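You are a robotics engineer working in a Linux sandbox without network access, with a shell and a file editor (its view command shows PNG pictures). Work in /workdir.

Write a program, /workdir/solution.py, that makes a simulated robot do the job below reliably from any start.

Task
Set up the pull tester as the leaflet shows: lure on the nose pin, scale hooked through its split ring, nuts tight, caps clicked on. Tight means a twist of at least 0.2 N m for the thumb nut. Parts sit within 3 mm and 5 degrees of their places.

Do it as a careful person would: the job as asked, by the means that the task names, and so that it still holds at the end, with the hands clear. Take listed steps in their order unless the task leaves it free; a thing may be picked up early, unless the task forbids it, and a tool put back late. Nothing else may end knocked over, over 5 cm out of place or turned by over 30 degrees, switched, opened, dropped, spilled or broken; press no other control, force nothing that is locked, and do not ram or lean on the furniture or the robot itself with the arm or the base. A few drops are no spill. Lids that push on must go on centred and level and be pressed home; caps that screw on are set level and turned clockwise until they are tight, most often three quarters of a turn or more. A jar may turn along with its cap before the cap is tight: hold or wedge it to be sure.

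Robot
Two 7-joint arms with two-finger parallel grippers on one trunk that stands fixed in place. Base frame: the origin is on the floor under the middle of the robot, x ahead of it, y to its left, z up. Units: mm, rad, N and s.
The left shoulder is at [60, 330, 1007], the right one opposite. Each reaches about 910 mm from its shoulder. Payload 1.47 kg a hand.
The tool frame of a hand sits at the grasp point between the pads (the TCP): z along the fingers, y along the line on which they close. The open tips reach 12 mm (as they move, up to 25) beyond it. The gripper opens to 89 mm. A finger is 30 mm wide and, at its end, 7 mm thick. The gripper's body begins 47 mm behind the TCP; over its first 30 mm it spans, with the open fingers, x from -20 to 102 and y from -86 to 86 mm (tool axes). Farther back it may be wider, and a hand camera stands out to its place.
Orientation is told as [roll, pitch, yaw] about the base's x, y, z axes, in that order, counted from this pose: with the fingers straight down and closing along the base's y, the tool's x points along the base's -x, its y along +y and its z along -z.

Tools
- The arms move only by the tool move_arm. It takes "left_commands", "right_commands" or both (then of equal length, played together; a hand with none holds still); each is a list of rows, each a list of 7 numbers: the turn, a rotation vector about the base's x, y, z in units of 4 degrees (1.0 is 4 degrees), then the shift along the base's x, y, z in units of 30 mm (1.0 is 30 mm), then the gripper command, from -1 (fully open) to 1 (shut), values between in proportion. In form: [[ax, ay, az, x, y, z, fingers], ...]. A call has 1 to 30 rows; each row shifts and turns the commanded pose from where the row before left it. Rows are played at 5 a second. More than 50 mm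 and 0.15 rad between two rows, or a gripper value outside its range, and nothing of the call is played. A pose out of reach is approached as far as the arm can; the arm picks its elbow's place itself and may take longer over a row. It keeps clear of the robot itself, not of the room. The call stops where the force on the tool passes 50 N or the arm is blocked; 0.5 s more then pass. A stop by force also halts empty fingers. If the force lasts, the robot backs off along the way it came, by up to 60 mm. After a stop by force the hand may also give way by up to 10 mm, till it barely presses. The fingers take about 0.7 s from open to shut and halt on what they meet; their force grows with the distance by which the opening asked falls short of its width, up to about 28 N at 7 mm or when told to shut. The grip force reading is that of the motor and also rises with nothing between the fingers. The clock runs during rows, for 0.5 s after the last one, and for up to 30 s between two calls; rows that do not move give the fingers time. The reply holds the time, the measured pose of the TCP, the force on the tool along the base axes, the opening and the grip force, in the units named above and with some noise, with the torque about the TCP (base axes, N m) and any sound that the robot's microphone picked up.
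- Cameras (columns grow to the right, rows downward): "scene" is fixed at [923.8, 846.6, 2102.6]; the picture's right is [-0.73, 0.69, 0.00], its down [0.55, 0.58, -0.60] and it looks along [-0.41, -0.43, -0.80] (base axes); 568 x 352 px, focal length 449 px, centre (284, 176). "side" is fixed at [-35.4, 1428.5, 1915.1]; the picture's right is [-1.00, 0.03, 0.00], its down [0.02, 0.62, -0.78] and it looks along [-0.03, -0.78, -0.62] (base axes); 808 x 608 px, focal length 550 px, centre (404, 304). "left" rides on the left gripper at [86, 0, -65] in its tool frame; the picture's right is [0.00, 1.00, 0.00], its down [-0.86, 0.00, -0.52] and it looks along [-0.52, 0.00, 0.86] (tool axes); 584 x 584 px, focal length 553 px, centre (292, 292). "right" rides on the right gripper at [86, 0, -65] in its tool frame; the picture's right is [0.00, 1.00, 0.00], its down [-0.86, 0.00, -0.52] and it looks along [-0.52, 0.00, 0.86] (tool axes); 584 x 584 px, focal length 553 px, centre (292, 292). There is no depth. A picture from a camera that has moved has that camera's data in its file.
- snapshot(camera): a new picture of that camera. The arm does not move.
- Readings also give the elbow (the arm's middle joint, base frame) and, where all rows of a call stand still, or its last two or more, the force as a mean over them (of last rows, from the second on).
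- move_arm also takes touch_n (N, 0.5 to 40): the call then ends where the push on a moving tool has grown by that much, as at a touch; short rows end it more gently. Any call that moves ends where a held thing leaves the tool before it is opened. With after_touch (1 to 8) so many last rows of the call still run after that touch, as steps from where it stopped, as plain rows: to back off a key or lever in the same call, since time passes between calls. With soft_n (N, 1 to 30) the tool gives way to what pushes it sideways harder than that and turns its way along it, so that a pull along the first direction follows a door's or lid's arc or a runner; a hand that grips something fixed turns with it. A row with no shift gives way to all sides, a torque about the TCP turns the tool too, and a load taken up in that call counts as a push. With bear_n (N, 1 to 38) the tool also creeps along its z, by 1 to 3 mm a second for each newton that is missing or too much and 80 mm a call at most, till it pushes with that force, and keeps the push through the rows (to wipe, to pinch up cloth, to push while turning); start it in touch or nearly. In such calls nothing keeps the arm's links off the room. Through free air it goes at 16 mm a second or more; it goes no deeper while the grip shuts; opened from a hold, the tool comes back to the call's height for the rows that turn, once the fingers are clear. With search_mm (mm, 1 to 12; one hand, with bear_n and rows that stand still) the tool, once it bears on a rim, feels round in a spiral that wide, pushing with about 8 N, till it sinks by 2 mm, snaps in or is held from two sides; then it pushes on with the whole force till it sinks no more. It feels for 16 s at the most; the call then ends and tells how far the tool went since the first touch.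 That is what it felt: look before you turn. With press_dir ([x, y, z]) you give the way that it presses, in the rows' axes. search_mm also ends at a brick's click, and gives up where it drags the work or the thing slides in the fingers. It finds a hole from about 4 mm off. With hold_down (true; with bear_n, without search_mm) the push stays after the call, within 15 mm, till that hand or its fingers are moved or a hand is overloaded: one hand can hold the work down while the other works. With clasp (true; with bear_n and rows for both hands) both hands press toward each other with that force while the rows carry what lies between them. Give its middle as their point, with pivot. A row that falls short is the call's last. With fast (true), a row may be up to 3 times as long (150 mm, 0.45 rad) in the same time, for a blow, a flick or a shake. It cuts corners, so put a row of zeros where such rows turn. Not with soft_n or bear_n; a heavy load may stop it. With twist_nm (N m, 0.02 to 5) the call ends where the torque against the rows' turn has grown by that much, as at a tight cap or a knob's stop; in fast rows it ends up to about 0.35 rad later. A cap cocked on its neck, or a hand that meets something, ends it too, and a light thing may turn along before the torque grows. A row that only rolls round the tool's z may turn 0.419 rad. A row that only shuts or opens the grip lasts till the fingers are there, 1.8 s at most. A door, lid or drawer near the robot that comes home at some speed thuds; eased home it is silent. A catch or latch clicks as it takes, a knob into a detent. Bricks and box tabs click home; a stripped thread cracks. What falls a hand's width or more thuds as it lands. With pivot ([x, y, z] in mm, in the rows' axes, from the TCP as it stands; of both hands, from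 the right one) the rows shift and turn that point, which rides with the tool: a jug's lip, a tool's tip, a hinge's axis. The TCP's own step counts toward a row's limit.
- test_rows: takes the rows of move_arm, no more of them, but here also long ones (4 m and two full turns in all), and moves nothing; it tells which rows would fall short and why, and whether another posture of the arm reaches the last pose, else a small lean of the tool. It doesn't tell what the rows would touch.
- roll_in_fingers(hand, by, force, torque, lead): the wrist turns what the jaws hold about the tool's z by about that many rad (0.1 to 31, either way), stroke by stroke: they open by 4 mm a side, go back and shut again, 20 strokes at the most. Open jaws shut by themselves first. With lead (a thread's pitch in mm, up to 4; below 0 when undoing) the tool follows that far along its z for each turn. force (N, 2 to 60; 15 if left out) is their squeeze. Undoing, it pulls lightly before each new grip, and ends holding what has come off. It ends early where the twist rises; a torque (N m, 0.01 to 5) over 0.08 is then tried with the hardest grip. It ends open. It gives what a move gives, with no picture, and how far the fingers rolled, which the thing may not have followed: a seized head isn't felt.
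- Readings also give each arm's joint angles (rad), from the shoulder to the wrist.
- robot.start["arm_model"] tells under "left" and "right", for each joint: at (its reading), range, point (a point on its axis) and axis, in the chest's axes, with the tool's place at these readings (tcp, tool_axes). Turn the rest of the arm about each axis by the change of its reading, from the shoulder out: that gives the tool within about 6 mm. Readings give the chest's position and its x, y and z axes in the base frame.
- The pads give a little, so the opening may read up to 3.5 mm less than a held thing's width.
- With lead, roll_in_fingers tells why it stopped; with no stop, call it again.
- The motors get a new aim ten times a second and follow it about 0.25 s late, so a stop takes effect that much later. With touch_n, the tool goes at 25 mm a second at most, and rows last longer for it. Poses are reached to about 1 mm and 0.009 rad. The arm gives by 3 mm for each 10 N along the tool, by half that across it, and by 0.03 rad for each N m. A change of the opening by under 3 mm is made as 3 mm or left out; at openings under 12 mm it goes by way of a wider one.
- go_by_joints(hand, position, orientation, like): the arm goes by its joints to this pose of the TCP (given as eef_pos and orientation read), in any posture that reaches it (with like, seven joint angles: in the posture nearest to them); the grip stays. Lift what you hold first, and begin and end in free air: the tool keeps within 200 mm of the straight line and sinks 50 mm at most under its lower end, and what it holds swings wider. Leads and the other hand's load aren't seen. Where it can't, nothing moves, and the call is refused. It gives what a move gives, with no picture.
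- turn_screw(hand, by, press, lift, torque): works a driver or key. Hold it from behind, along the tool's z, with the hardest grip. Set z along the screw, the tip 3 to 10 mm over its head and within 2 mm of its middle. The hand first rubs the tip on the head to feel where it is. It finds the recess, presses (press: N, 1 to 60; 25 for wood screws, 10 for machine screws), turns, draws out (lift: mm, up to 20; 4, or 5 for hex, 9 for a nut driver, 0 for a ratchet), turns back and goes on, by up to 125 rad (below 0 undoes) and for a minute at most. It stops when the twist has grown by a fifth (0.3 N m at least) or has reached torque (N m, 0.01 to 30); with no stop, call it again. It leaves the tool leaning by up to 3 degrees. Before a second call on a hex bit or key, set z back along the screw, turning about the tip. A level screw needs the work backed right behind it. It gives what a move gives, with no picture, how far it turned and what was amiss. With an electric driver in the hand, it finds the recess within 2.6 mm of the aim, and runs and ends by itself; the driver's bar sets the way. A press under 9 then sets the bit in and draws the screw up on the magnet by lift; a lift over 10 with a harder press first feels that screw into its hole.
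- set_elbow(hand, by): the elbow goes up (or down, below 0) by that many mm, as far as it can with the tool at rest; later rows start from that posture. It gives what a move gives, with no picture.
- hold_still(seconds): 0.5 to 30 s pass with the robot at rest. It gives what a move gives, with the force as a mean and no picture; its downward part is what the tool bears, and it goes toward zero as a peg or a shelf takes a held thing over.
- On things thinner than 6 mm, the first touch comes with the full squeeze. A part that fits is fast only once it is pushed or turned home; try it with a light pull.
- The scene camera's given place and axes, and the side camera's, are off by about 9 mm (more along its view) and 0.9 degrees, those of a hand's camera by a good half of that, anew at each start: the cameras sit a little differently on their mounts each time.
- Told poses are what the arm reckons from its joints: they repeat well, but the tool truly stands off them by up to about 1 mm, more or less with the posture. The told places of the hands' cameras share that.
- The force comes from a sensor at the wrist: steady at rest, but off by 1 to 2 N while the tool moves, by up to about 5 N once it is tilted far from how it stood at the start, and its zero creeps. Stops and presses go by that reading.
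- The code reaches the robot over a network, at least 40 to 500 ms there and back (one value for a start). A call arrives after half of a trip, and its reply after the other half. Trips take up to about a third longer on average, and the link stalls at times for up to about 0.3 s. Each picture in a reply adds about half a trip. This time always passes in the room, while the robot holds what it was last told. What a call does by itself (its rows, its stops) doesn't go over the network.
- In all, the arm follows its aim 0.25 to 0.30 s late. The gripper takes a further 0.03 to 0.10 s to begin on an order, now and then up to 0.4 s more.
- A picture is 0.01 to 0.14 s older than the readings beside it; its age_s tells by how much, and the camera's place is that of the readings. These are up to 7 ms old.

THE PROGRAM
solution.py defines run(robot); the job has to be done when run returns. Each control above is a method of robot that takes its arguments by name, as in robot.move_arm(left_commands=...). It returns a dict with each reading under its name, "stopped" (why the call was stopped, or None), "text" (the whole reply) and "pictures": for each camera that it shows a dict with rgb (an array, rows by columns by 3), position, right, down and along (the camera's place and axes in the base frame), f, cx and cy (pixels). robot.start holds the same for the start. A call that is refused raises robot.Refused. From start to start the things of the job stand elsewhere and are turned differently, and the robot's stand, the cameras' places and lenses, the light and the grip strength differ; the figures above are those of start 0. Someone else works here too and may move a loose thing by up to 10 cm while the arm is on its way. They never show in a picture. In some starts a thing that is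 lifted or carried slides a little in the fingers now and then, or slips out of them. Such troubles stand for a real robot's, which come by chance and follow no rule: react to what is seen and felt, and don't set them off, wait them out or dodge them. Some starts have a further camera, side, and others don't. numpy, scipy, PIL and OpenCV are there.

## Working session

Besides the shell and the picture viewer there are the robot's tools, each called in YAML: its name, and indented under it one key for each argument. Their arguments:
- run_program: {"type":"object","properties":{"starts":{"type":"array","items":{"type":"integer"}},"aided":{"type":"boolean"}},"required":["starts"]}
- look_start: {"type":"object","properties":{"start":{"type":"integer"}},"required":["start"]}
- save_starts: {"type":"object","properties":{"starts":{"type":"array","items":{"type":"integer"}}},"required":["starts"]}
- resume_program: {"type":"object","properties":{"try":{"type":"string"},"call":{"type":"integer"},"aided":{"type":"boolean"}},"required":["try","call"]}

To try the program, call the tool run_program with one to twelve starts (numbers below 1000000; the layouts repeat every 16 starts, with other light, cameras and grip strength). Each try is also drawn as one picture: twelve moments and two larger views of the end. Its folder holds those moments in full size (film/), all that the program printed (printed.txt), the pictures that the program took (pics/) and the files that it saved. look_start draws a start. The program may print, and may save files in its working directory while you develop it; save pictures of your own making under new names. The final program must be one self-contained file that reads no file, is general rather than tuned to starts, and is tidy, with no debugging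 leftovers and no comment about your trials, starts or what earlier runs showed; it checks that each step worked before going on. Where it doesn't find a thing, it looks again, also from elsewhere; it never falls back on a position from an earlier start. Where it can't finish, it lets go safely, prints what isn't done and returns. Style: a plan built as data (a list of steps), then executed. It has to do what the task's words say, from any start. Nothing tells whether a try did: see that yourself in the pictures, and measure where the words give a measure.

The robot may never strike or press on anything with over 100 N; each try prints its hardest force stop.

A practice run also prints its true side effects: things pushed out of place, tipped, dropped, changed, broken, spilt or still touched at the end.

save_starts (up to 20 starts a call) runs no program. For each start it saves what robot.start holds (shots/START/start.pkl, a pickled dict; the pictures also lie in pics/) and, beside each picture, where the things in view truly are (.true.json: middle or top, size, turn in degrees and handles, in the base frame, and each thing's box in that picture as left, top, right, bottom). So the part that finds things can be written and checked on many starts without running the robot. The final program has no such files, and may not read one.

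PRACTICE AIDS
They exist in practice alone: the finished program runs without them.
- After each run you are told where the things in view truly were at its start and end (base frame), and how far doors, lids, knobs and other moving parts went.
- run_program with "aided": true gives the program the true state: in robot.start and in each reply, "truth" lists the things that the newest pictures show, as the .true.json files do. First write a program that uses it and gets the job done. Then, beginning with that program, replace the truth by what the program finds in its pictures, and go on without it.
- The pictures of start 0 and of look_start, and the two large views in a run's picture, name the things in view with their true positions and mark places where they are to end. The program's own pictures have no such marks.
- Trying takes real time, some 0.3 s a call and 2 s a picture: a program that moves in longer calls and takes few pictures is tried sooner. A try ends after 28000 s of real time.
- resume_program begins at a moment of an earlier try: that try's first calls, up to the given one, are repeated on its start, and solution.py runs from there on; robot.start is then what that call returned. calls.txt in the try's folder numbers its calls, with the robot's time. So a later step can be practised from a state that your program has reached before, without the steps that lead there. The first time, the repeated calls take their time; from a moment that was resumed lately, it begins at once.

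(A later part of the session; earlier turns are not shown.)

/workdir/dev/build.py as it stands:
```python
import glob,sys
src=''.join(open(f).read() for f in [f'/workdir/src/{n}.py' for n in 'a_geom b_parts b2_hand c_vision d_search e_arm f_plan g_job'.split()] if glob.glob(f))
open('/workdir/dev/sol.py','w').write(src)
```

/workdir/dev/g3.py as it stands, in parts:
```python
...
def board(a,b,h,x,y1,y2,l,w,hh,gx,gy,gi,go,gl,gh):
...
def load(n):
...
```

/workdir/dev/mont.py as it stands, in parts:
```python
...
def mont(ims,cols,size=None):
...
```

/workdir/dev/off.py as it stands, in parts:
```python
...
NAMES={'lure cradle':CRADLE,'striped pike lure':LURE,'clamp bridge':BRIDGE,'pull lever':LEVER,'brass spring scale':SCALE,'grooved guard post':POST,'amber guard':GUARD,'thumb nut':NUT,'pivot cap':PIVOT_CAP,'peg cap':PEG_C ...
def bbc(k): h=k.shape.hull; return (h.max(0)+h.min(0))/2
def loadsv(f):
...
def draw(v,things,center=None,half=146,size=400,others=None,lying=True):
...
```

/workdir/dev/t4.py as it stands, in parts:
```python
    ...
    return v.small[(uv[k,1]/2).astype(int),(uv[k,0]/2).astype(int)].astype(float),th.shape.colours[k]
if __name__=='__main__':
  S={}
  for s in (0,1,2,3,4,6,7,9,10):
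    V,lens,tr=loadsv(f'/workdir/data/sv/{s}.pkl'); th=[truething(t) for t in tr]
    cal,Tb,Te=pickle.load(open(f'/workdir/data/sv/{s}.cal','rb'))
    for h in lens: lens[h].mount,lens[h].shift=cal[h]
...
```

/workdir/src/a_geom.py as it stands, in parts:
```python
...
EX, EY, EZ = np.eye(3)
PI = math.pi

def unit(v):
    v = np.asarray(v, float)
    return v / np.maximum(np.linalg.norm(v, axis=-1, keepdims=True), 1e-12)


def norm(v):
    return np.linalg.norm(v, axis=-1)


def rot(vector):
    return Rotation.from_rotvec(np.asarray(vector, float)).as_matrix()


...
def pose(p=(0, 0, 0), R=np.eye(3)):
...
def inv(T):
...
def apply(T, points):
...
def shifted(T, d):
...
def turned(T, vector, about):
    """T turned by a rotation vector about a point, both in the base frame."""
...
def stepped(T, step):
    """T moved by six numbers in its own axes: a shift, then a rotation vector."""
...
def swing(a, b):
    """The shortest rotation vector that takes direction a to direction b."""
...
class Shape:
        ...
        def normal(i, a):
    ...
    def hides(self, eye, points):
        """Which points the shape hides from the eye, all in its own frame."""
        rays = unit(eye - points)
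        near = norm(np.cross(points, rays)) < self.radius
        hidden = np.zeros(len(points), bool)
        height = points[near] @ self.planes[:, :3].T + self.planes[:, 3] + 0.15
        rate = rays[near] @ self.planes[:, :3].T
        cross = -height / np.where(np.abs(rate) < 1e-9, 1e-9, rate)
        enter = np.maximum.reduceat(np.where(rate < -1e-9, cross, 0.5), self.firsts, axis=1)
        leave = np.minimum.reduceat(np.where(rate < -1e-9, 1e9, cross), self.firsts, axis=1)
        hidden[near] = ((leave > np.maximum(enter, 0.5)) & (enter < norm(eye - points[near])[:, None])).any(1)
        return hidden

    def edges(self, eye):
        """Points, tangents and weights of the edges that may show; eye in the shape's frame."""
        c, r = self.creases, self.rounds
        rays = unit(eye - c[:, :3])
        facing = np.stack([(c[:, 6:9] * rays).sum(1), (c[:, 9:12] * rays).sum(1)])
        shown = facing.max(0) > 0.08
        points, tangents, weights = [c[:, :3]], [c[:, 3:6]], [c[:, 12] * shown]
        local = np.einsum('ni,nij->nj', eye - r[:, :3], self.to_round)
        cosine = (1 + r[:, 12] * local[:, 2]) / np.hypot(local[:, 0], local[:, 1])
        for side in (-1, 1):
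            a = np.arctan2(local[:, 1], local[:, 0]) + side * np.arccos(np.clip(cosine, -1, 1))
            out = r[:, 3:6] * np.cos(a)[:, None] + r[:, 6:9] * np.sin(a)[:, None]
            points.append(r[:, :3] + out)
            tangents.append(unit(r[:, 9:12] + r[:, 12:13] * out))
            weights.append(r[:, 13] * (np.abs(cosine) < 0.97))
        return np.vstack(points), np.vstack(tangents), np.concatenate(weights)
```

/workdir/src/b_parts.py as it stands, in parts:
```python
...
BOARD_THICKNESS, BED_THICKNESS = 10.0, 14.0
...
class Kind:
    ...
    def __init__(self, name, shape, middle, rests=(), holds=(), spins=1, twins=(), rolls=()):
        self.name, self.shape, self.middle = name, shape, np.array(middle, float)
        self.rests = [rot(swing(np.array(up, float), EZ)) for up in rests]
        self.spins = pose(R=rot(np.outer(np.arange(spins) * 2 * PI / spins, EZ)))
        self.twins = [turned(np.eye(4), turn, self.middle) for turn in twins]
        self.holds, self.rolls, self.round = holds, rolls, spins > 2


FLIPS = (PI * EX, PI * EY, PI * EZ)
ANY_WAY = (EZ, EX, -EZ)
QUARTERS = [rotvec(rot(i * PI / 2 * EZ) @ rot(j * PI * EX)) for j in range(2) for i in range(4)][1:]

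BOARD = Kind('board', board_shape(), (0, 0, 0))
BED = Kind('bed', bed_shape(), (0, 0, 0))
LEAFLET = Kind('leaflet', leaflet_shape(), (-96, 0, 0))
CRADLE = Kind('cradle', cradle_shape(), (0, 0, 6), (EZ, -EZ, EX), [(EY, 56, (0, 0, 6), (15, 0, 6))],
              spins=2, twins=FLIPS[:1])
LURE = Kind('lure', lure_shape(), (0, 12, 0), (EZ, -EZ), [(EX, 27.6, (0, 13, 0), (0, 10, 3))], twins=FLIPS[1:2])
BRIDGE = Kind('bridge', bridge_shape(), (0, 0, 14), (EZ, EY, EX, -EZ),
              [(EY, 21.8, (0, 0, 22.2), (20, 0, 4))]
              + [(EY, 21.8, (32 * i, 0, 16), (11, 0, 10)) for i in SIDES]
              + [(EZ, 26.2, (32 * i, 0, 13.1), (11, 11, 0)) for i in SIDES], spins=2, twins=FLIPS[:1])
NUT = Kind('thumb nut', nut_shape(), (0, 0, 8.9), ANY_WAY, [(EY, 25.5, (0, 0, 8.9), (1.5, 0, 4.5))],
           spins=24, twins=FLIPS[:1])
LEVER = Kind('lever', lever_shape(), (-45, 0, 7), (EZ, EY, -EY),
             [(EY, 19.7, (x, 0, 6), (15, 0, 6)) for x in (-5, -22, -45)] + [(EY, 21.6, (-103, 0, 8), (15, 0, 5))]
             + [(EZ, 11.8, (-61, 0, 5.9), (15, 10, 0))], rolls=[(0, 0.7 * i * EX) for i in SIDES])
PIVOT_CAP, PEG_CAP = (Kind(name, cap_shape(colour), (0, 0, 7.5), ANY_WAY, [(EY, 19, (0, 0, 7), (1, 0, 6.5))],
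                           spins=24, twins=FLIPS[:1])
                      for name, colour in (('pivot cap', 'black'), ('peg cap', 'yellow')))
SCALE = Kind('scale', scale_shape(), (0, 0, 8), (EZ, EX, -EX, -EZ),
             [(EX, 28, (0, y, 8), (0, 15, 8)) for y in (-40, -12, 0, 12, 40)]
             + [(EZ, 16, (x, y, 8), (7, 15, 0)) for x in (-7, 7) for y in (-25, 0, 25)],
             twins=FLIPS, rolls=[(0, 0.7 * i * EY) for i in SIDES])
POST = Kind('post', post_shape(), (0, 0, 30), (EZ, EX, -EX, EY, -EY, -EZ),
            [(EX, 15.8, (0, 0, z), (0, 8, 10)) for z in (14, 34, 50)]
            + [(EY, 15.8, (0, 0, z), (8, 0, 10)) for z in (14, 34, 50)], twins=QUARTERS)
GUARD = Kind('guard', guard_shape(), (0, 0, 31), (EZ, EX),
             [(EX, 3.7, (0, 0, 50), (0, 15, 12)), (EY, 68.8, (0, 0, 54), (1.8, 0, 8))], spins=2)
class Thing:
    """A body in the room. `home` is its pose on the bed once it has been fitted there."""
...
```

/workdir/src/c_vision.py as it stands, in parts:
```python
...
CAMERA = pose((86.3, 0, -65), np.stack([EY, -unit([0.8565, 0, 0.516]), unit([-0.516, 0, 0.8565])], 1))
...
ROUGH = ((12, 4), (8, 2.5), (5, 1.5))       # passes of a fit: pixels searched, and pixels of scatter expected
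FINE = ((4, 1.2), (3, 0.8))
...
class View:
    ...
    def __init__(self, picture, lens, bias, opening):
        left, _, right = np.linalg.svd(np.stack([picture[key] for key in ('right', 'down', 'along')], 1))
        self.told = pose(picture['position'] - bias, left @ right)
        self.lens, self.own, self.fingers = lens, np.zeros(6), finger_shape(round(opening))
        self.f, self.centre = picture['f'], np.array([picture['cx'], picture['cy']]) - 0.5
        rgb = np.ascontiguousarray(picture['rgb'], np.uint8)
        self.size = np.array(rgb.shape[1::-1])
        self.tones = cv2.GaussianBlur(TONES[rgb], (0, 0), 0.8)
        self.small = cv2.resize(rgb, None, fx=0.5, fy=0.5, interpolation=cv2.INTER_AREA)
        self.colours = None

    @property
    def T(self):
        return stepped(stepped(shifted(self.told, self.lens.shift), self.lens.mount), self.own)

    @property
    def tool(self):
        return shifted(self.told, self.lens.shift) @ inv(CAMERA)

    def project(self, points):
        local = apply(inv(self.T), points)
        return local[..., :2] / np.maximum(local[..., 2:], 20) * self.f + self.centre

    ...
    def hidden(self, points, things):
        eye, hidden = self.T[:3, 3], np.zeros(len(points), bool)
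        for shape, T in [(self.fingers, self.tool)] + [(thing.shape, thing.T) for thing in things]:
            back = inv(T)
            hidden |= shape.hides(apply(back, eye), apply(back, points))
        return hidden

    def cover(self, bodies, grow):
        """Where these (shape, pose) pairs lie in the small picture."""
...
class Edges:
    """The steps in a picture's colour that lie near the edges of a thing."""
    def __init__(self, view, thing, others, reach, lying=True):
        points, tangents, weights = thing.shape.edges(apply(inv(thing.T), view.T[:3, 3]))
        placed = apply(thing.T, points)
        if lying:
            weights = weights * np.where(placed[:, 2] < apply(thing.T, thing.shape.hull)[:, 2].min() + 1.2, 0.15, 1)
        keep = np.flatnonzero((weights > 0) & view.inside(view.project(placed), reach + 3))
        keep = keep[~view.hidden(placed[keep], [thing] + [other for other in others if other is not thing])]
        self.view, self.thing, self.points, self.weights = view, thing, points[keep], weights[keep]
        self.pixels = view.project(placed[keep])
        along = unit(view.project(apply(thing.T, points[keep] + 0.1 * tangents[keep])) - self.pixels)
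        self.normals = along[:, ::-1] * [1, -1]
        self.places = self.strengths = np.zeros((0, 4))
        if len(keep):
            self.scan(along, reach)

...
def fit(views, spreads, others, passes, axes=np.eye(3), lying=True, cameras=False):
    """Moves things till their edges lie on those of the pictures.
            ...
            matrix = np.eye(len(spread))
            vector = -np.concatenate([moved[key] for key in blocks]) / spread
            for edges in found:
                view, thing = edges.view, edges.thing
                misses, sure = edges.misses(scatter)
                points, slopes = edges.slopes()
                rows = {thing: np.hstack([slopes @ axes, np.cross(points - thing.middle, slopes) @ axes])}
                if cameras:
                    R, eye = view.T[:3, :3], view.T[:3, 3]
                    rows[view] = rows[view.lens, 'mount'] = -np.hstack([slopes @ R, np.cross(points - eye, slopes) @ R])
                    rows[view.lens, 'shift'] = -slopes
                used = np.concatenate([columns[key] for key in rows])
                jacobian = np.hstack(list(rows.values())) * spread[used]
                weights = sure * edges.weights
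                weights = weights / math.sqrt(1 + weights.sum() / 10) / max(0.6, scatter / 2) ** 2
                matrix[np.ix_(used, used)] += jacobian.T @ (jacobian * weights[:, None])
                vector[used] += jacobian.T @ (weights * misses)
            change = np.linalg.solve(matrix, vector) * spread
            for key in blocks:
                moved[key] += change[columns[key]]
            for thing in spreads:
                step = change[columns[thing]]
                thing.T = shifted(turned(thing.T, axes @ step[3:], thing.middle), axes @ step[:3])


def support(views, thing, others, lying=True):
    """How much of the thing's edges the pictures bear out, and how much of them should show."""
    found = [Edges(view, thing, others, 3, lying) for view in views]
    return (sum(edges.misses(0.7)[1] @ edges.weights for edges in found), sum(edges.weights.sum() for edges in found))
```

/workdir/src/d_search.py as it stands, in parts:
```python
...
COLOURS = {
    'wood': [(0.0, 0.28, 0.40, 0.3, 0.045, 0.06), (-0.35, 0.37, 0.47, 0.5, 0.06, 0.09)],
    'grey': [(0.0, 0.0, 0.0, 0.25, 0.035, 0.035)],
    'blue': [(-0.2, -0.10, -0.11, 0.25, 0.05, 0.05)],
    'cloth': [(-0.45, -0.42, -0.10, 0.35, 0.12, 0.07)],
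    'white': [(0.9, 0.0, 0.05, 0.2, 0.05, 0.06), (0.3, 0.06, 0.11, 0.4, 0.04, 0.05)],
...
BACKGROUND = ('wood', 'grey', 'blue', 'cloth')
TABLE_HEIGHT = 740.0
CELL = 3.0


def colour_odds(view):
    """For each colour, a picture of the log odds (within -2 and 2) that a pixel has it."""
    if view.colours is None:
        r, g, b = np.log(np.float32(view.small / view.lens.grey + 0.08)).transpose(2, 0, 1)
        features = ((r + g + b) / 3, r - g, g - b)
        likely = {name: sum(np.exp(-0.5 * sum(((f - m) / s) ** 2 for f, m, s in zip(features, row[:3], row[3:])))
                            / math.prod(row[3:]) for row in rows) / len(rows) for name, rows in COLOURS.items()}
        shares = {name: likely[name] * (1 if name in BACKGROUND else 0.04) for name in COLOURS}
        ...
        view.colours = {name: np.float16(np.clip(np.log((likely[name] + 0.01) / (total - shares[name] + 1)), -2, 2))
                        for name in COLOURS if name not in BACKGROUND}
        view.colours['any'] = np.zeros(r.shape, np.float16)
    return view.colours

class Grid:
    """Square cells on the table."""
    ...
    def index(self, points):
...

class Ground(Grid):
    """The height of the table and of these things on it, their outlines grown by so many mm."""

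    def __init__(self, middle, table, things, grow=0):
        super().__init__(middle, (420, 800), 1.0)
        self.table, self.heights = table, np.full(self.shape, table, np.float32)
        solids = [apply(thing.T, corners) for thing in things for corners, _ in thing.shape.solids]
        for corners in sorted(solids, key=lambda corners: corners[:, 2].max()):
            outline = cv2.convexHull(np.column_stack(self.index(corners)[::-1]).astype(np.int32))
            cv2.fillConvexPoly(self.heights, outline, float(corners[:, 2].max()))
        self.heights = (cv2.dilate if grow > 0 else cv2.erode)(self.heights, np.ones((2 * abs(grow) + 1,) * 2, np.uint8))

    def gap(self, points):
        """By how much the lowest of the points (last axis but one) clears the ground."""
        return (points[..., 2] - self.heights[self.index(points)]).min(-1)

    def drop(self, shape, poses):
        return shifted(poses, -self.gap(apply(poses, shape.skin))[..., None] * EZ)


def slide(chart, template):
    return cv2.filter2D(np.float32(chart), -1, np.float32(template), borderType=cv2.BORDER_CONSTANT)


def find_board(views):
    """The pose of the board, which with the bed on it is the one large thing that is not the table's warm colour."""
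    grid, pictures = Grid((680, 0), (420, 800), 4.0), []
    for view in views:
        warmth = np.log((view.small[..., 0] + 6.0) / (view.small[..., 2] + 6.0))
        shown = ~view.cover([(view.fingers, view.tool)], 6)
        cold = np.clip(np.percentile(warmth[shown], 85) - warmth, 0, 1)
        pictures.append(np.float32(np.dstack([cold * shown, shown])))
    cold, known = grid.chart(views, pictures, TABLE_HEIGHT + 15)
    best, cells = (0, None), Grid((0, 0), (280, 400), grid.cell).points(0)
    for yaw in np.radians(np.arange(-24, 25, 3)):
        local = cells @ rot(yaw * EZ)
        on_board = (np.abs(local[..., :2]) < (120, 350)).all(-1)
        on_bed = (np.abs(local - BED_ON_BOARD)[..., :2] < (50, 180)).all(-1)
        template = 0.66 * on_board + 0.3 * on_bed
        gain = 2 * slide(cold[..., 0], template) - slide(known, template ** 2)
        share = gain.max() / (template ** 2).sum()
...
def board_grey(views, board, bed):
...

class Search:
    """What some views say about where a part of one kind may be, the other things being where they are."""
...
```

View /workdir/pics/m.png

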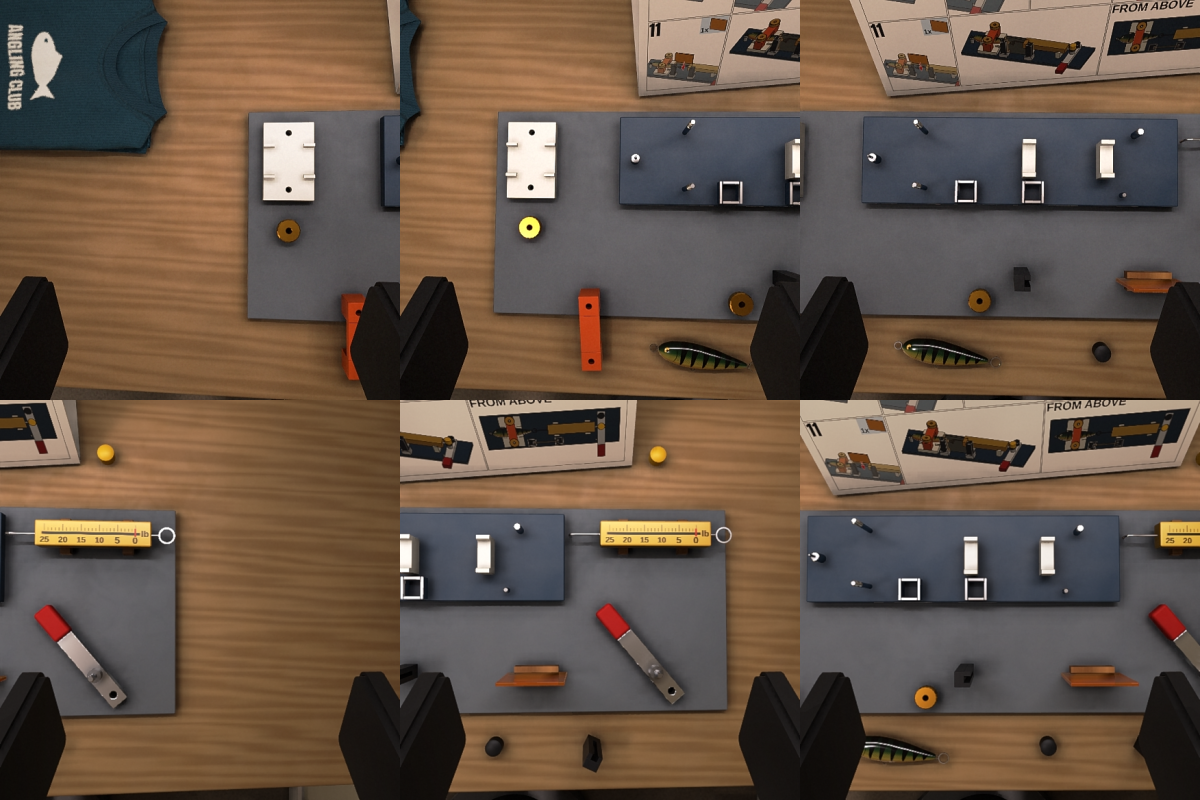

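```bash
cd /workdir; python3 - <<'E'
import re
def sub(f,a,b,n=1):
    s=open(f).read(); assert a in s,(f,a); open(f,'w').write(s.replace(a,b) if n==0 else s.replace(a,b,n))
f='src/a_geom.py'
sub(f,'''def unit(v):
    v = np.asarray(v, float)
    return v / np.maximum(np.linalg.norm(v, axis=-1, keepdims=True), 1e-12)


def norm(v):
    return np.linalg.norm(v, axis=-1)
''','''def dot(a, b):
    return np.einsum('...i,...i', a, b)


def norm(v):
    return np.sqrt(dot(v, v))


def unit(v):
    return v / np.maximum(norm(v), 1e-12)[..., None]
''')
f='src/c_vision.py'
sub(f,'''        self.colours = None

    @property
    def T(self):
        return stepped(stepped(shifted(self.told, self.lens.shift), self.lens.mount), self.own)

    @property
    def tool(self):
        return shifted(self.told, self.lens.shift) @ inv(CAMERA)

    def project(self, points):
        local = apply(inv(self.T), points)
''','''        self.colours = None
        self.locate()

    def locate(self):
        self.T = stepped(stepped(shifted(self.told, self.lens.shift), self.lens.mount), self.own)
        self.eye, self.back = self.T[:3, 3], inv(self.T)
        self.tool = shifted(self.told, self.lens.shift) @ inv(CAMERA)

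    def project(self, points):
        local = apply(self.back, points)
''')
sub(f,'''        eye, hidden = self.T[:3, 3], np.zeros(len(points), bool)
        for shape, T in [(self.fingers, self.tool)] + [(thing.shape, thing.T) for thing in things]:
            back = inv(T)
            hidden |= shape.hides(apply(back, eye), apply(back, points))
        return hidden
''','''        hidden, rays = np.zeros(len(points), bool), unit(points - self.eye)
        for shape, T in [(self.fingers, self.tool)] + [(thing.shape, thing.T) for thing in things]:
            toward = T[:3, 3] - self.eye
            near = np.flatnonzero((rays @ toward) ** 2 > toward @ toward - shape.radius ** 2)
            if len(near):
                hidden[near] |= shape.hides(-toward @ T[:3, :3], (points[near] - T[:3, 3]) @ T[:3, :3])
        return hidden
''')
sub(f,"apply(inv(thing.T), view.T[:3, 3])","apply(inv(thing.T), view.eye)")
sub(f,"R, eye = view.T[:3, :3], view.T[:3, 3]\n                    rows[view] = rows[view.lens, 'mount'] = -np.hstack([slopes @ R, np.cross(points - eye, slopes) @ R])",
 "R, arms = view.T[:3, :3], points - view.eye\n                    rows[view] = rows[view.lens, 'mount'] = -np.hstack([slopes @ R, np.cross(arms, slopes) @ R])")
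sub(f,'''axes @ step[:3])
''','''axes @ step[:3])
            for view in views if cameras else ():
                view.locate()
''')
sub(f,'''def support(views, thing, others, lying=True):
    """How much of the thing's edges the pictures bear out, and how much of them should show."""
    found = [Edges(view, thing, others, 3, lying) for view in views]''','''def support(views, thing, others):
    """How much of the thing's edges the pictures bear out, and how much of them should show."""
    found = [Edges(view, thing, others, 3, lying=False) for view in views]''')
f='src/a_geom.py'
s=open(f).read(); i=s.index("        rays = unit(eye - points)\n        near"); j=s.index("    def edges(self")
s=s[:i]+'''        height = points @ self.planes[:, :3].T + self.planes[:, 3] + 0.15
        rate = unit(eye - points) @ self.planes[:, :3].T
        cross = -height / np.where(np.abs(rate) < 1e-9, 1e-9, rate)
        enter = np.maximum.reduceat(np.where(rate < -1e-9, cross, 0.5), self.firsts, axis=1)
        leave = np.minimum.reduceat(np.where(rate < -1e-9, 1e9, cross), self.firsts, axis=1)
        return ((leave > np.maximum(enter, 0.5)) & (enter < norm(eye - points)[:, None])).any(1)

'''+s[j:]
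open(f,'w').write(s)

f='src/d_search.py'
s=open(f).read()
i=s.index('class Ground(Grid)'); j=s.index('def slide(')
s=s[:i]+'''class Ground(Grid):
    """The height of the table and of these things on it."""

    def __init__(self, table, things):
        super().__init__(*WORKSPACE, 1.0)
        self.table, self.grown = table, {0: np.full(self.shape, table, np.float32)}
        for thing in things:
            for corners, planes in thing.shape.solids:
                self.add(apply(thing.T, corners), planes @ inv(thing.T))
            wires = apply(thing.T, thing.shape.rounds[:, :3])
            np.maximum.at(self.grown[0], self.index(wires), wires[:, 2])

    def add(self, corners, planes):
        cells = np.column_stack(self.index(corners))
        low, high = cells.min(0), cells.max(0) + 1
        inside = np.zeros(high - low, np.uint8)
        cv2.fillConvexPoly(inside, cv2.convexHull(np.int32(cells - low)[:, ::-1]), 1)
        x, y = (self.origin[i] + np.arange(low[i], high[i]) for i in range(2))
        top = np.min([-(a * x[:, None] + b * y + d) / c for a, b, c, d in planes if c > 0.2], axis=0)
        window = self.grown[0][low[0]:high[0], low[1]:high[1]]
        np.maximum(window, inside * np.clip(top, corners[:, 2].min(), corners[:, 2].max()), out=window)

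    def height(self, points, grow=0):
        """The height under the points, with all outlines grown (or shrunk) by so many mm."""
        if grow not in self.grown:
            self.grown[grow] = (cv2.dilate if grow > 0 else cv2.erode)(self.grown[0], disc(abs(grow)))
        return self.grown[grow][self.index(points)]

    def gap(self, points, grow=0):
        """By how much the lowest of the points (last axis but one) clears the ground."""
        return (points[..., 2] - self.height(points, grow)).min(-1)

    def drop(self, points, poses):
        return shifted(poses, -self.gap(apply(poses, points), -1)[..., None] * EZ)


def disc(radius):
    return cv2.getStructuringElement(cv2.MORPH_ELLIPSE, (2 * radius + 1,) * 2)


'''+s[j:]
s=s.replace("grid, pictures = Grid((680, 0), (420, 800), 4.0), []","grid, pictures = Grid(*WORKSPACE, 4.0), []")
s=s.replace("CELL = 3.0\n","WORKSPACE = ((700, 0), (420, 850))\n")
s=s.replace("for name in COLOURS if name not in BACKGROUND}","for name in COLOURS if name not in BACKGROUND[1:]}")
i=s.index('class Search:')
s=s[:i]+'''class Room:
    """All that has been found: the furniture of the job, the parts, and the stretch of table that parts may lie on."""

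    def __init__(self, board, bed):
        self.board, self.bed, self.things = board, bed, [board, bed]
        self.table = board.T[2, 3] - BOARD_THICKNESS
        self.grid = Grid(*WORKSPACE, 4.0)
        self.bare = np.ones(self.grid.shape, bool)

    def without(self, thing):
        return [other for other in self.things if other is not thing]

    def fixed(self):
        return [thing for thing in self.things if thing.home is not None or not thing.kind.holds]

    def chart_table(self, views):
        """Keeps the board and the wood around it, and so leaves out the floor, the wall and large things."""
        pictures = []
        for view in views:
            shown = ~view.cover([(view.fingers, view.tool)] + [(thing.shape, thing.T) for thing in self.fixed()], 2)
            pictures.append(np.float32(np.dstack([(colour_odds(view)['wood'] > 0) * shown, shown])))
        wood = self.grid.chart(views, pictures, self.table)[0][..., 0] > 0.4
        wood = cv2.morphologyEx(np.uint8(wood), cv2.MORPH_OPEN, disc(2)) > 0
        on_board = (np.abs(apply(inv(self.board.T), self.grid.points(0))[..., :2]) < (135, 365)).all(-1)
        self.bare = cv2.erode(cv2.morphologyEx(np.uint8(wood | on_board), cv2.MORPH_CLOSE, disc(12)), disc(1)) > 0

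    def off_table(self, view):
        v, u = np.indices(view.small.shape[:2]) * 2 + 0.5
        rays = np.dstack([u - view.centre[0], v - view.centre[1], np.full(u.shape, view.f)]) @ view.T[:3, :3].T
        hits = view.eye + rays * (self.table - view.eye[2]) / np.minimum(rays[..., 2:], -1)
        return ~self.bare[self.grid.index(hits)]


class Search:
    """What some views say about where a part of one kind may be, the other things being where they are."""

    def __init__(self, kind, views, room, others):
        self.kind, self.room, self.others = kind, room, others
        self.ground = Ground(room.table, [thing for thing in room.fixed() if thing in others])
        self.names, codes = np.unique(kind.shape.colours, return_inverse=True)
        self.random = np.random.default_rng(0)
        areas, count = kind.shape.patches[:, 6], 2000 if kind is LEAFLET else 240
        picked = np.searchsorted(np.cumsum(areas), (np.arange(count) + self.random.random(count)) / count * areas.sum())
        self.patches, self.codes, self.area = kind.shape.patches[picked], codes[picked], areas.sum() / count
        self.pictures = {view: self.evidence(view) for view in views}

    def evidence(self, view):
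        """The odds for each of the part's colours, and as last channel how much a pixel counts."""
        odds = colour_odds(view)
        picture = np.float32(np.dstack([odds[name] / (3 if name == 'steel' else 1) for name in self.names]
                                       + [odds['any'] + 1]))
        for thing in self.others:
            if thing.kind not in (BOARD, BED) and view.inside(view.project(thing.middle), -400):
                taken = view.cover([(thing.shape, thing.T)], 2)
                if thing.kind is not LEAFLET:
                    taken &= np.max([odds[name] for name in set(thing.shape.colours) - {'any'}], axis=0) > -1
                picture[taken] = np.append(np.full(len(self.names), -0.2), 0.3)
        picture[view.cover([(view.fingers, view.tool)], 2) | self.room.off_table(view)] = 0
        picture[[0, -1]] = picture[:, [0, -1]] = 0
        return picture

    def seeing(self, points):
        return [view for view in self.pictures if view.inside(view.project(points), 5).any()]

    def weigh(self, poses):
        """For each pose: the mean odds over what shows, the area that a view shows, and how many views see it."""
        points = apply(poses, self.patches[:, :3])
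        normals = self.patches[:, 3:6] @ np.swapaxes(poses[..., :3, :3], -1, -2)
        odds, seen, whole = np.zeros((3,) + poses.shape[:-2])
        for view in self.seeing(points[..., ::24, :]):
            facing = np.maximum(dot(normals, unit(view.eye - points)), 0) * self.area
            u, v = np.moveaxis(np.clip(view.project(points) / 2 + 0.25, 0, view.size // 2 - 1).astype(int), -1, 0)
            shown = dot(self.pictures[view][v, u, -1], facing)
            odds += dot(self.pictures[view][v, u, self.codes], facing)
            seen += shown
            whole += shown / facing.sum(-1)
        return odds / np.maximum(seen, 1), seen / np.maximum(whole, 1), whole

    def score(self, poses):
        odds, area, _ = self.weigh(poses)
        return area * (odds - 1.2 * (1 - np.cos(self.kind.leaning(poses))))

    def climb(self, poses, shift, turn, tilt, rounds):
        """Improves each pose by trying many near it, and nearer with each round. Returns them best first."""
        parents = np.repeat(poses[:, None], 4, axis=1)
        for narrow in 0.75 ** np.arange(rounds):
            tried = np.tile(parents, (1, 9, 1, 1))
            steps = self.random.normal(size=tried.shape[:2] + (6,)) * narrow * [shift, shift, 0, tilt, tilt, turn]
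            steps *= self.random.random(steps.shape) < 0.6
            steps[:, :4] = 0
            tried = shifted(turned(tried, steps[..., 3:], apply(tried, self.kind.middle)), steps[..., :3])
            tried = self.ground.drop(self.kind.shape.skin, tried)
            scores = self.score(tried)
            parents = np.take_along_axis(tried, np.argsort(-scores, axis=1)[:, :4, None, None], axis=1)
        return parents[np.argsort(-scores.max(1)), 0]

    def guesses(self, middle, half):
        """The part lying in each of its ways, turned to fit best, at the strongest patches of its telling colours."""
        kind, grid = self.kind, Grid(middle, half, 4.0)
        telling = ~np.isin(self.names, ('any', 'steel'))
        marked = self.patches[telling[self.codes], :3]
        anchor, size = marked.mean(0), norm(marked.std(0))
        pictures = [np.dstack([np.maximum(picture[..., :-1][..., telling].max(-1), 0), picture[..., -1]])
                    for picture in self.pictures.values()]
        chart = grid.chart(self.pictures, pictures, self.room.table + 20)[0][..., 0]
        heat = cv2.GaussianBlur(chart, (0, 0), 0.6 * size / grid.cell, borderType=cv2.BORDER_CONSTANT)
        peaks = np.argwhere((heat == cv2.dilate(heat, disc(4))) & (heat > max(0.08, 0.3 * heat.max())))
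        found = []
        for peak in sorted(peaks, key=lambda peak: -heat[tuple(peak)])[:5]:
            R = rot(np.outer(np.arange(24) * PI / 12, EZ)) @ np.array(kind.rests)[:, None]
            poses = self.ground.drop(kind.shape.skin, pose(np.append(grid.origin + grid.cell * peak, 0) - R @ anchor, R))
            scores = self.score(poses)
            found += [(row.max(), turns[row.argmax()]) for row, turns in zip(scores, poses)]
        return np.array([T for _, T in sorted(found, key=lambda pair: -pair[0])[:8]]).reshape(-1, 4, 4)

    def sharpen(self, T, passes):
        """The part fitted to the edges near that pose, lying flat if it nearly does, with marks for the fit."""
        thing = Thing(self.kind, T)
        views = self.seeing(apply(T, thing.shape.hull))
        fit(views, {thing: [3, 3, 3 if len(views) > 1 else 1, 0.1, 0.1, 0.2]}, self.others, passes)
        flat = self.ground.drop(thing.shape.cloud, self.kind.levelled(thing.T))
        if norm(apply(flat, thing.shape.hull) - apply(thing.T, thing.shape.hull)).max() < 2:
            thing.T = flat
            fit(views, {thing: [2, 2, 0.2, 0.002, 0.002, 0.1]}, self.others, FINE)
        borne, due = support(views, thing, self.others)
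        odds, area, thing.seen = self.weigh(thing.T)
        afloat = abs(self.ground.gap(apply(thing.T, thing.shape.cloud), -1))
        thing.odds, thing.borne = odds, borne / max(due, 1)
        thing.merit = (borne - 0.33 * due) / max(len(views), 1) + 0.015 * odds * area - 2 * np.clip(afloat - 1, 0, 3)
        return thing

    def settle(self, poses):
        """The best of these poses and of their twins, or None if it does not look like the part."""
        best = max((self.sharpen(T, ROUGH[1:] + FINE) for T in poses), key=lambda thing: thing.merit)
        twins = [self.sharpen(best.T @ twin, ROUGH[2:] + FINE[1:]) for twin in self.kind.twins]
        best = max([best] + twins, key=lambda thing: thing.merit + 2 * thing.T[2, 2])
        return best if best.odds > 0.3 and best.borne > 0.25 else None

    def find(self, middle, half, known=()):
        poses = self.guesses(middle, half)
        if len(poses):
            poses = self.climb(self.climb(poses, 6, 0.2, 0.2, 3)[:4], 3, 0.12, 0.15, 8)
            scores = self.score(poses)
            poses = poses[scores >= scores[0] - 0.25 * abs(scores[0])][:3]
        poses = [*poses, *known]
        return self.settle(poses) if poses else None
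'''
open(f,'w').write(s)
sub('src/a_geom.py',"    return Rotation.from_rotvec(np.asarray(vector, float)).as_matrix()","    vector = np.array(vector, float)\n    return Rotation.from_rotvec(vector.reshape(-1, 3)).as_matrix().reshape(vector.shape + (3,))")
sub('src/b_parts.py','''        self.holds, self.rolls, self.round = holds, rolls, spins > 2
''','''        self.holds, self.rolls, self.round = holds, rolls, spins > 2
        ups = np.array(rests or [EZ], float)
        self.ups = np.vstack([ups @ spin[:3, :3] for spin in self.spins])

    def leaning(self, poses):
        """The angle by which the part is off lying flat."""
        return np.arccos(np.clip((poses[..., 2, :3] @ self.ups.T).max(-1), -1, 1))

    def levelled(self, T):
        up = self.ups[(self.ups @ T[2, :3]).argmax()]
        if self.round and up[2] == 0:
            up = unit(T[2, :3] * (1, 1, 0))
        return turned(T, swing(T[:3, :3] @ up, EZ), apply(T, self.middle))
''')
E
cd dev; cat > t6.py <<'E'
from off import *
ORDER=[CRADLE,SCALE,LEVER,BRIDGE,LURE,GUARD,POST,POST,NUT,NUT,PEG_CAP,PIVOT_CAP]
def cmp(th,tr):
    c=apply(th.T,bbc(th.kind)); t=min([t for t in tr if NAMES[t['name']] is th.kind] or [None],key=lambda t:norm(c-t['centre']) if t else 0)
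    if not t: return 'no truth',True
    tilt=np.degrees(np.arccos(np.clip(th.T[2,2],-1,1))); ax=th.T[:3,1]; yaw=np.degrees(np.arctan2(-ax[1],-ax[0])); dy=(yaw-t['yaw']+180)%360-180
    if len(th.kind.spins)==2: dy=(dy+90)%180-90
    if th.kind.round or t['tilt']>60: dy=0
    d=c-t['centre']; bad=norm(d)>3 or abs(tilt-t['tilt'])>5 or abs(dy)>4
    return f"{d.round(1)} tilt {tilt:.0f}/{t['tilt']} dyaw {dy:.0f}",bad
def setup(s):
    V,lens,tr=loadsv(f'/workdir/data/sv/{s}.pkl'); SV=[v for v in V if v.tag=='survey']
    cal,Tb,Td=pickle.load(open(f'/workdir/data/sv/{s}.cal','rb')); board=Thing(BOARD,Tb); bed=Thing(BED,Td)
    for h in lens: lens[h].mount,lens[h].shift=cal[h]
    for v in V: v.locate()
    for h in lens: lens[h].grey=board_grey([v for v in SV if v.hand==h],board,bed)
    board.T[2,3]=bed.T[2,3]-14; room=Room(board,bed)
    leaf=Thing(LEAFLET,Search(LEAFLET,SV,room,[]).climb((board.T@pose((255,-10,0)))[None],18,.06,0,12)[0])
    fit(SV,{leaf:[5,5,.01,1e-4,1e-4,.03]},room.things,ROUGH); room.things.append(leaf); room.chart_table(SV)
    return V,SV,tr,room
if __name__=='__main__':
  ims=[]
  for s in sys.argv[1:]:
    t0=time.time(); V,SV,tr,room=setup(s)
    print('==',s,'leaf',cmp(room.things[2],tr)[0],'%.1f'%(time.time()-t0)); q=[]
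    for k in ORDER:
        th=Search(k,SV,room,room.things).find(room.board.T[:3,3],(270,560))
        if th is None: print('  MISSING',k.name); continue
        room.things.append(th); txt,bad=cmp(th,tr); q.append('%s %.1f/%.2f'%(k.name[:3],th.odds,th.borne))
        if bad:
            print('  ',k.name,txt)
            v=min(SV,key=lambda v:norm(v.project(th.middle)-292)); ims.append(draw(v,[th],th.middle,max(30,k.shape.radius*1.1),200,room.things))
    print('  ',' '.join(q),'%.1fs'%(time.time()-t0),flush=True)
  if ims: cv2.imwrite('/workdir/pics/m%s.png'%sys.argv[1],mont(ims[:24],8))
E
python3 build.py; (timeout 500 python3 t6.py 0 1 2 3 > /tmp/a.txt 2>&1 & sleep 2; timeout 500 python3 t6.py 4 6 7 9 10 > /tmp/b.txt 2>&1; wait); cat /tmp/a.txt /tmp/b.txt
```

```text
== 0 leaf [-1.7 -0.9  0.3] tilt 0/0 dyaw -0 2.2
   lever [5.1 2.4 4.4] tilt 14/16 dyaw -4
   post [  16.9 -180.4  -22.5] tilt 78/0 dyaw -88
  MISSING thumb nut
   pivot cap [ 14.8 380.7  14.3] tilt 95/0 dyaw 0
   cra 2.0/0.70 sca 1.5/0.71 lev 0.7/0.47 bri 1.7/0.66 lur 0.9/0.65 gua 1.2/0.56 pos 1.7/0.65 pos 1.2/0.51 thu 1.3/0.76 peg 1.7/0.69 piv 1.6/0.40 8.8s
== 1 leaf [ 2.3 -0.8  0.1] tilt 0/0 dyaw -1 1.8
   thumb nut [ 0.9  0.4 -0.9] tilt 6/0 dyaw 0
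  MISSING pivot cap
   cra 1.9/0.66 sca 1.4/0.73 lev 0.7/0.65 bri 1.9/0.72 lur 1.2/0.54 gua 1.0/0.61 pos 1.8/0.63 pos 0.8/0.68 thu 1.6/0.58 thu 1.2/0.75 peg 1.7/0.74 10.2s
== 2 leaf [0.1 0.1 0.4] tilt 0/0 dyaw -0 1.8
   lever [3.6 1.6 0.6] tilt 18/0 dyaw 1
   lure [0.2 0.3 1.8] tilt 10/0 dyaw -0
   guard [ 1.1  1.8 10.7] tilt 21/0 dyaw -1
   thumb nut [0.4 0.5 1.4] tilt 16/22 dyaw 0
   cra 2.0/0.75 sca 1.4/0.65 lev 0.6/0.61 bri 1.7/0.65 lur 0.8/0.68 gua 0.9/0.41 pos 1.9/0.63 pos 1.7/0.63 thu 1.6/0.69 thu 1.3/0.64 peg 1.6/0.71 piv 1.4/0.71 10.7s
== 3 leaf [ 3.2 -1.3  0. ] tilt 0/0 dyaw -1 1.9
   guard [ 3.8  7.2 18.8] tilt 0/0 dyaw -0
   post [226.5 -73.4  -9.5] tilt 83/0 dyaw -154
   pivot cap [ -17.8 -114.6    1.3] tilt 16/0 dyaw 0
   cra 1.9/0.77 sca 1.4/0.67 lev 0.8/0.66 bri 1.8/0.71 lur 0.9/0.65 gua 0.8/0.51 pos 1.6/0.63 pos 1.9/0.63 thu 1.5/0.79 thu 1.4/0.74 peg 1.5/0.74 piv 1.6/0.33 11.5s
== 4 leaf [-0.5  0.6 -0.6] tilt 0/0 dyaw 1 1.9
   scale [  6.7 -26.2  -9. ] tilt 92/90 dyaw 0
  MISSING lever
   lure [-1.1 -0.1 -1. ] tilt 0/16 dyaw 0
   post [-0.4  0.4 -3.2] tilt 0/0 dyaw -0
  MISSING thumb nut
   cra 2.0/0.74 sca 0.7/0.47 bri 1.8/0.69 lur 1.1/0.58 gua 1.0/0.55 pos 0.5/0.67 pos 1.8/0.61 thu 1.5/0.77 peg 1.6/0.71 piv 1.4/0.71 10.6s
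== 6 leaf [-1.1 -9.5 -0. ] tilt 0/0 dyaw 0 2.5
   lever [ 5.4  0.5 10.9] tilt 12/9 dyaw -0
   guard [-0.4 -2.  -0.2] tilt 8/0 dyaw 1
   post [0.5 0.3 3.2] tilt 1/0 dyaw 0
   peg cap [ 0.4  0.2 -0.9] tilt 6/0 dyaw 0
   cra 1.8/0.74 sca 1.2/0.70 lev 0.5/0.42 bri 1.7/0.72 lur 1.0/0.67 gua 0.9/0.46 pos 1.5/0.67 pos 1.2/0.70 thu 1.6/0.71 thu 1.3/0.76 peg 1.9/0.77 piv 1.2/0.73 10.5s
== 7 leaf [ 3.7 -0.9  0.5] tilt 0/0 dyaw -1 1.3
   lever [-3.3 -2.3 -9.3] tilt 99/32 dyaw -173
   post [  94.1 -106.3  -20.4] tilt 85/0 dyaw -142
   pivot cap [ 92.3 -78.9  10.9] tilt 74/0 dyaw 0
   cra 1.9/0.77 sca 1.4/0.76 lev 0.5/0.56 bri 1.7/0.76 lur 1.3/0.65 gua 0.9/0.61 pos 1.0/0.50 pos 1.7/0.65 thu 1.5/0.82 thu 1.4/0.70 peg 1.7/0.74 piv 1.9/0.39 8.9s
== 9 leaf [ 1.4 -0.8 -1.2] tilt 0/0 dyaw -2 1.6
   guard [ -2.9 -10.9 -10.4] tilt 8/0 dyaw -2
   thumb nut [-0.6  1.4 -1.4] tilt 6/0 dyaw 0
   cra 2.0/0.72 sca 1.5/0.69 lev 0.7/0.62 bri 1.6/0.65 lur 1.4/0.59 gua 0.9/0.38 pos 1.9/0.63 pos 1.8/0.60 thu 1.4/0.79 thu 1.4/0.76 peg 1.5/0.75 piv 0.7/0.72 10.3s
== 10 leaf [ 0.   0.3 -0.3] tilt 0/0 dyaw 0 1.8
   lever [-46.4  86.1  -2. ] tilt 76/0 dyaw -142
   guard [-0.1 -4.1 -4.9] tilt 6/0 dyaw -2
   post [-0.7  0.4 -3.3] tilt 0/0 dyaw 1
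   cra 1.9/0.76 sca 1.2/0.71 lev 1.5/0.46 bri 1.8/0.70 lur 0.9/0.72 gua 0.6/0.46 pos 1.8/0.77 pos 1.7/0.67 thu 1.6/0.81 thu 1.1/0.82 peg 1.8/0.70 piv 1.6/0.72 10.8s
```

```bash
cd /workdir/pics; python3 -c "
import cv2,numpy as np
a,b=cv2.imread('m0.png'),cv2.imread('m4.png'); cv2.imwrite('m.png',np.vstack([a,b]))"
```

```text
(no output)
```

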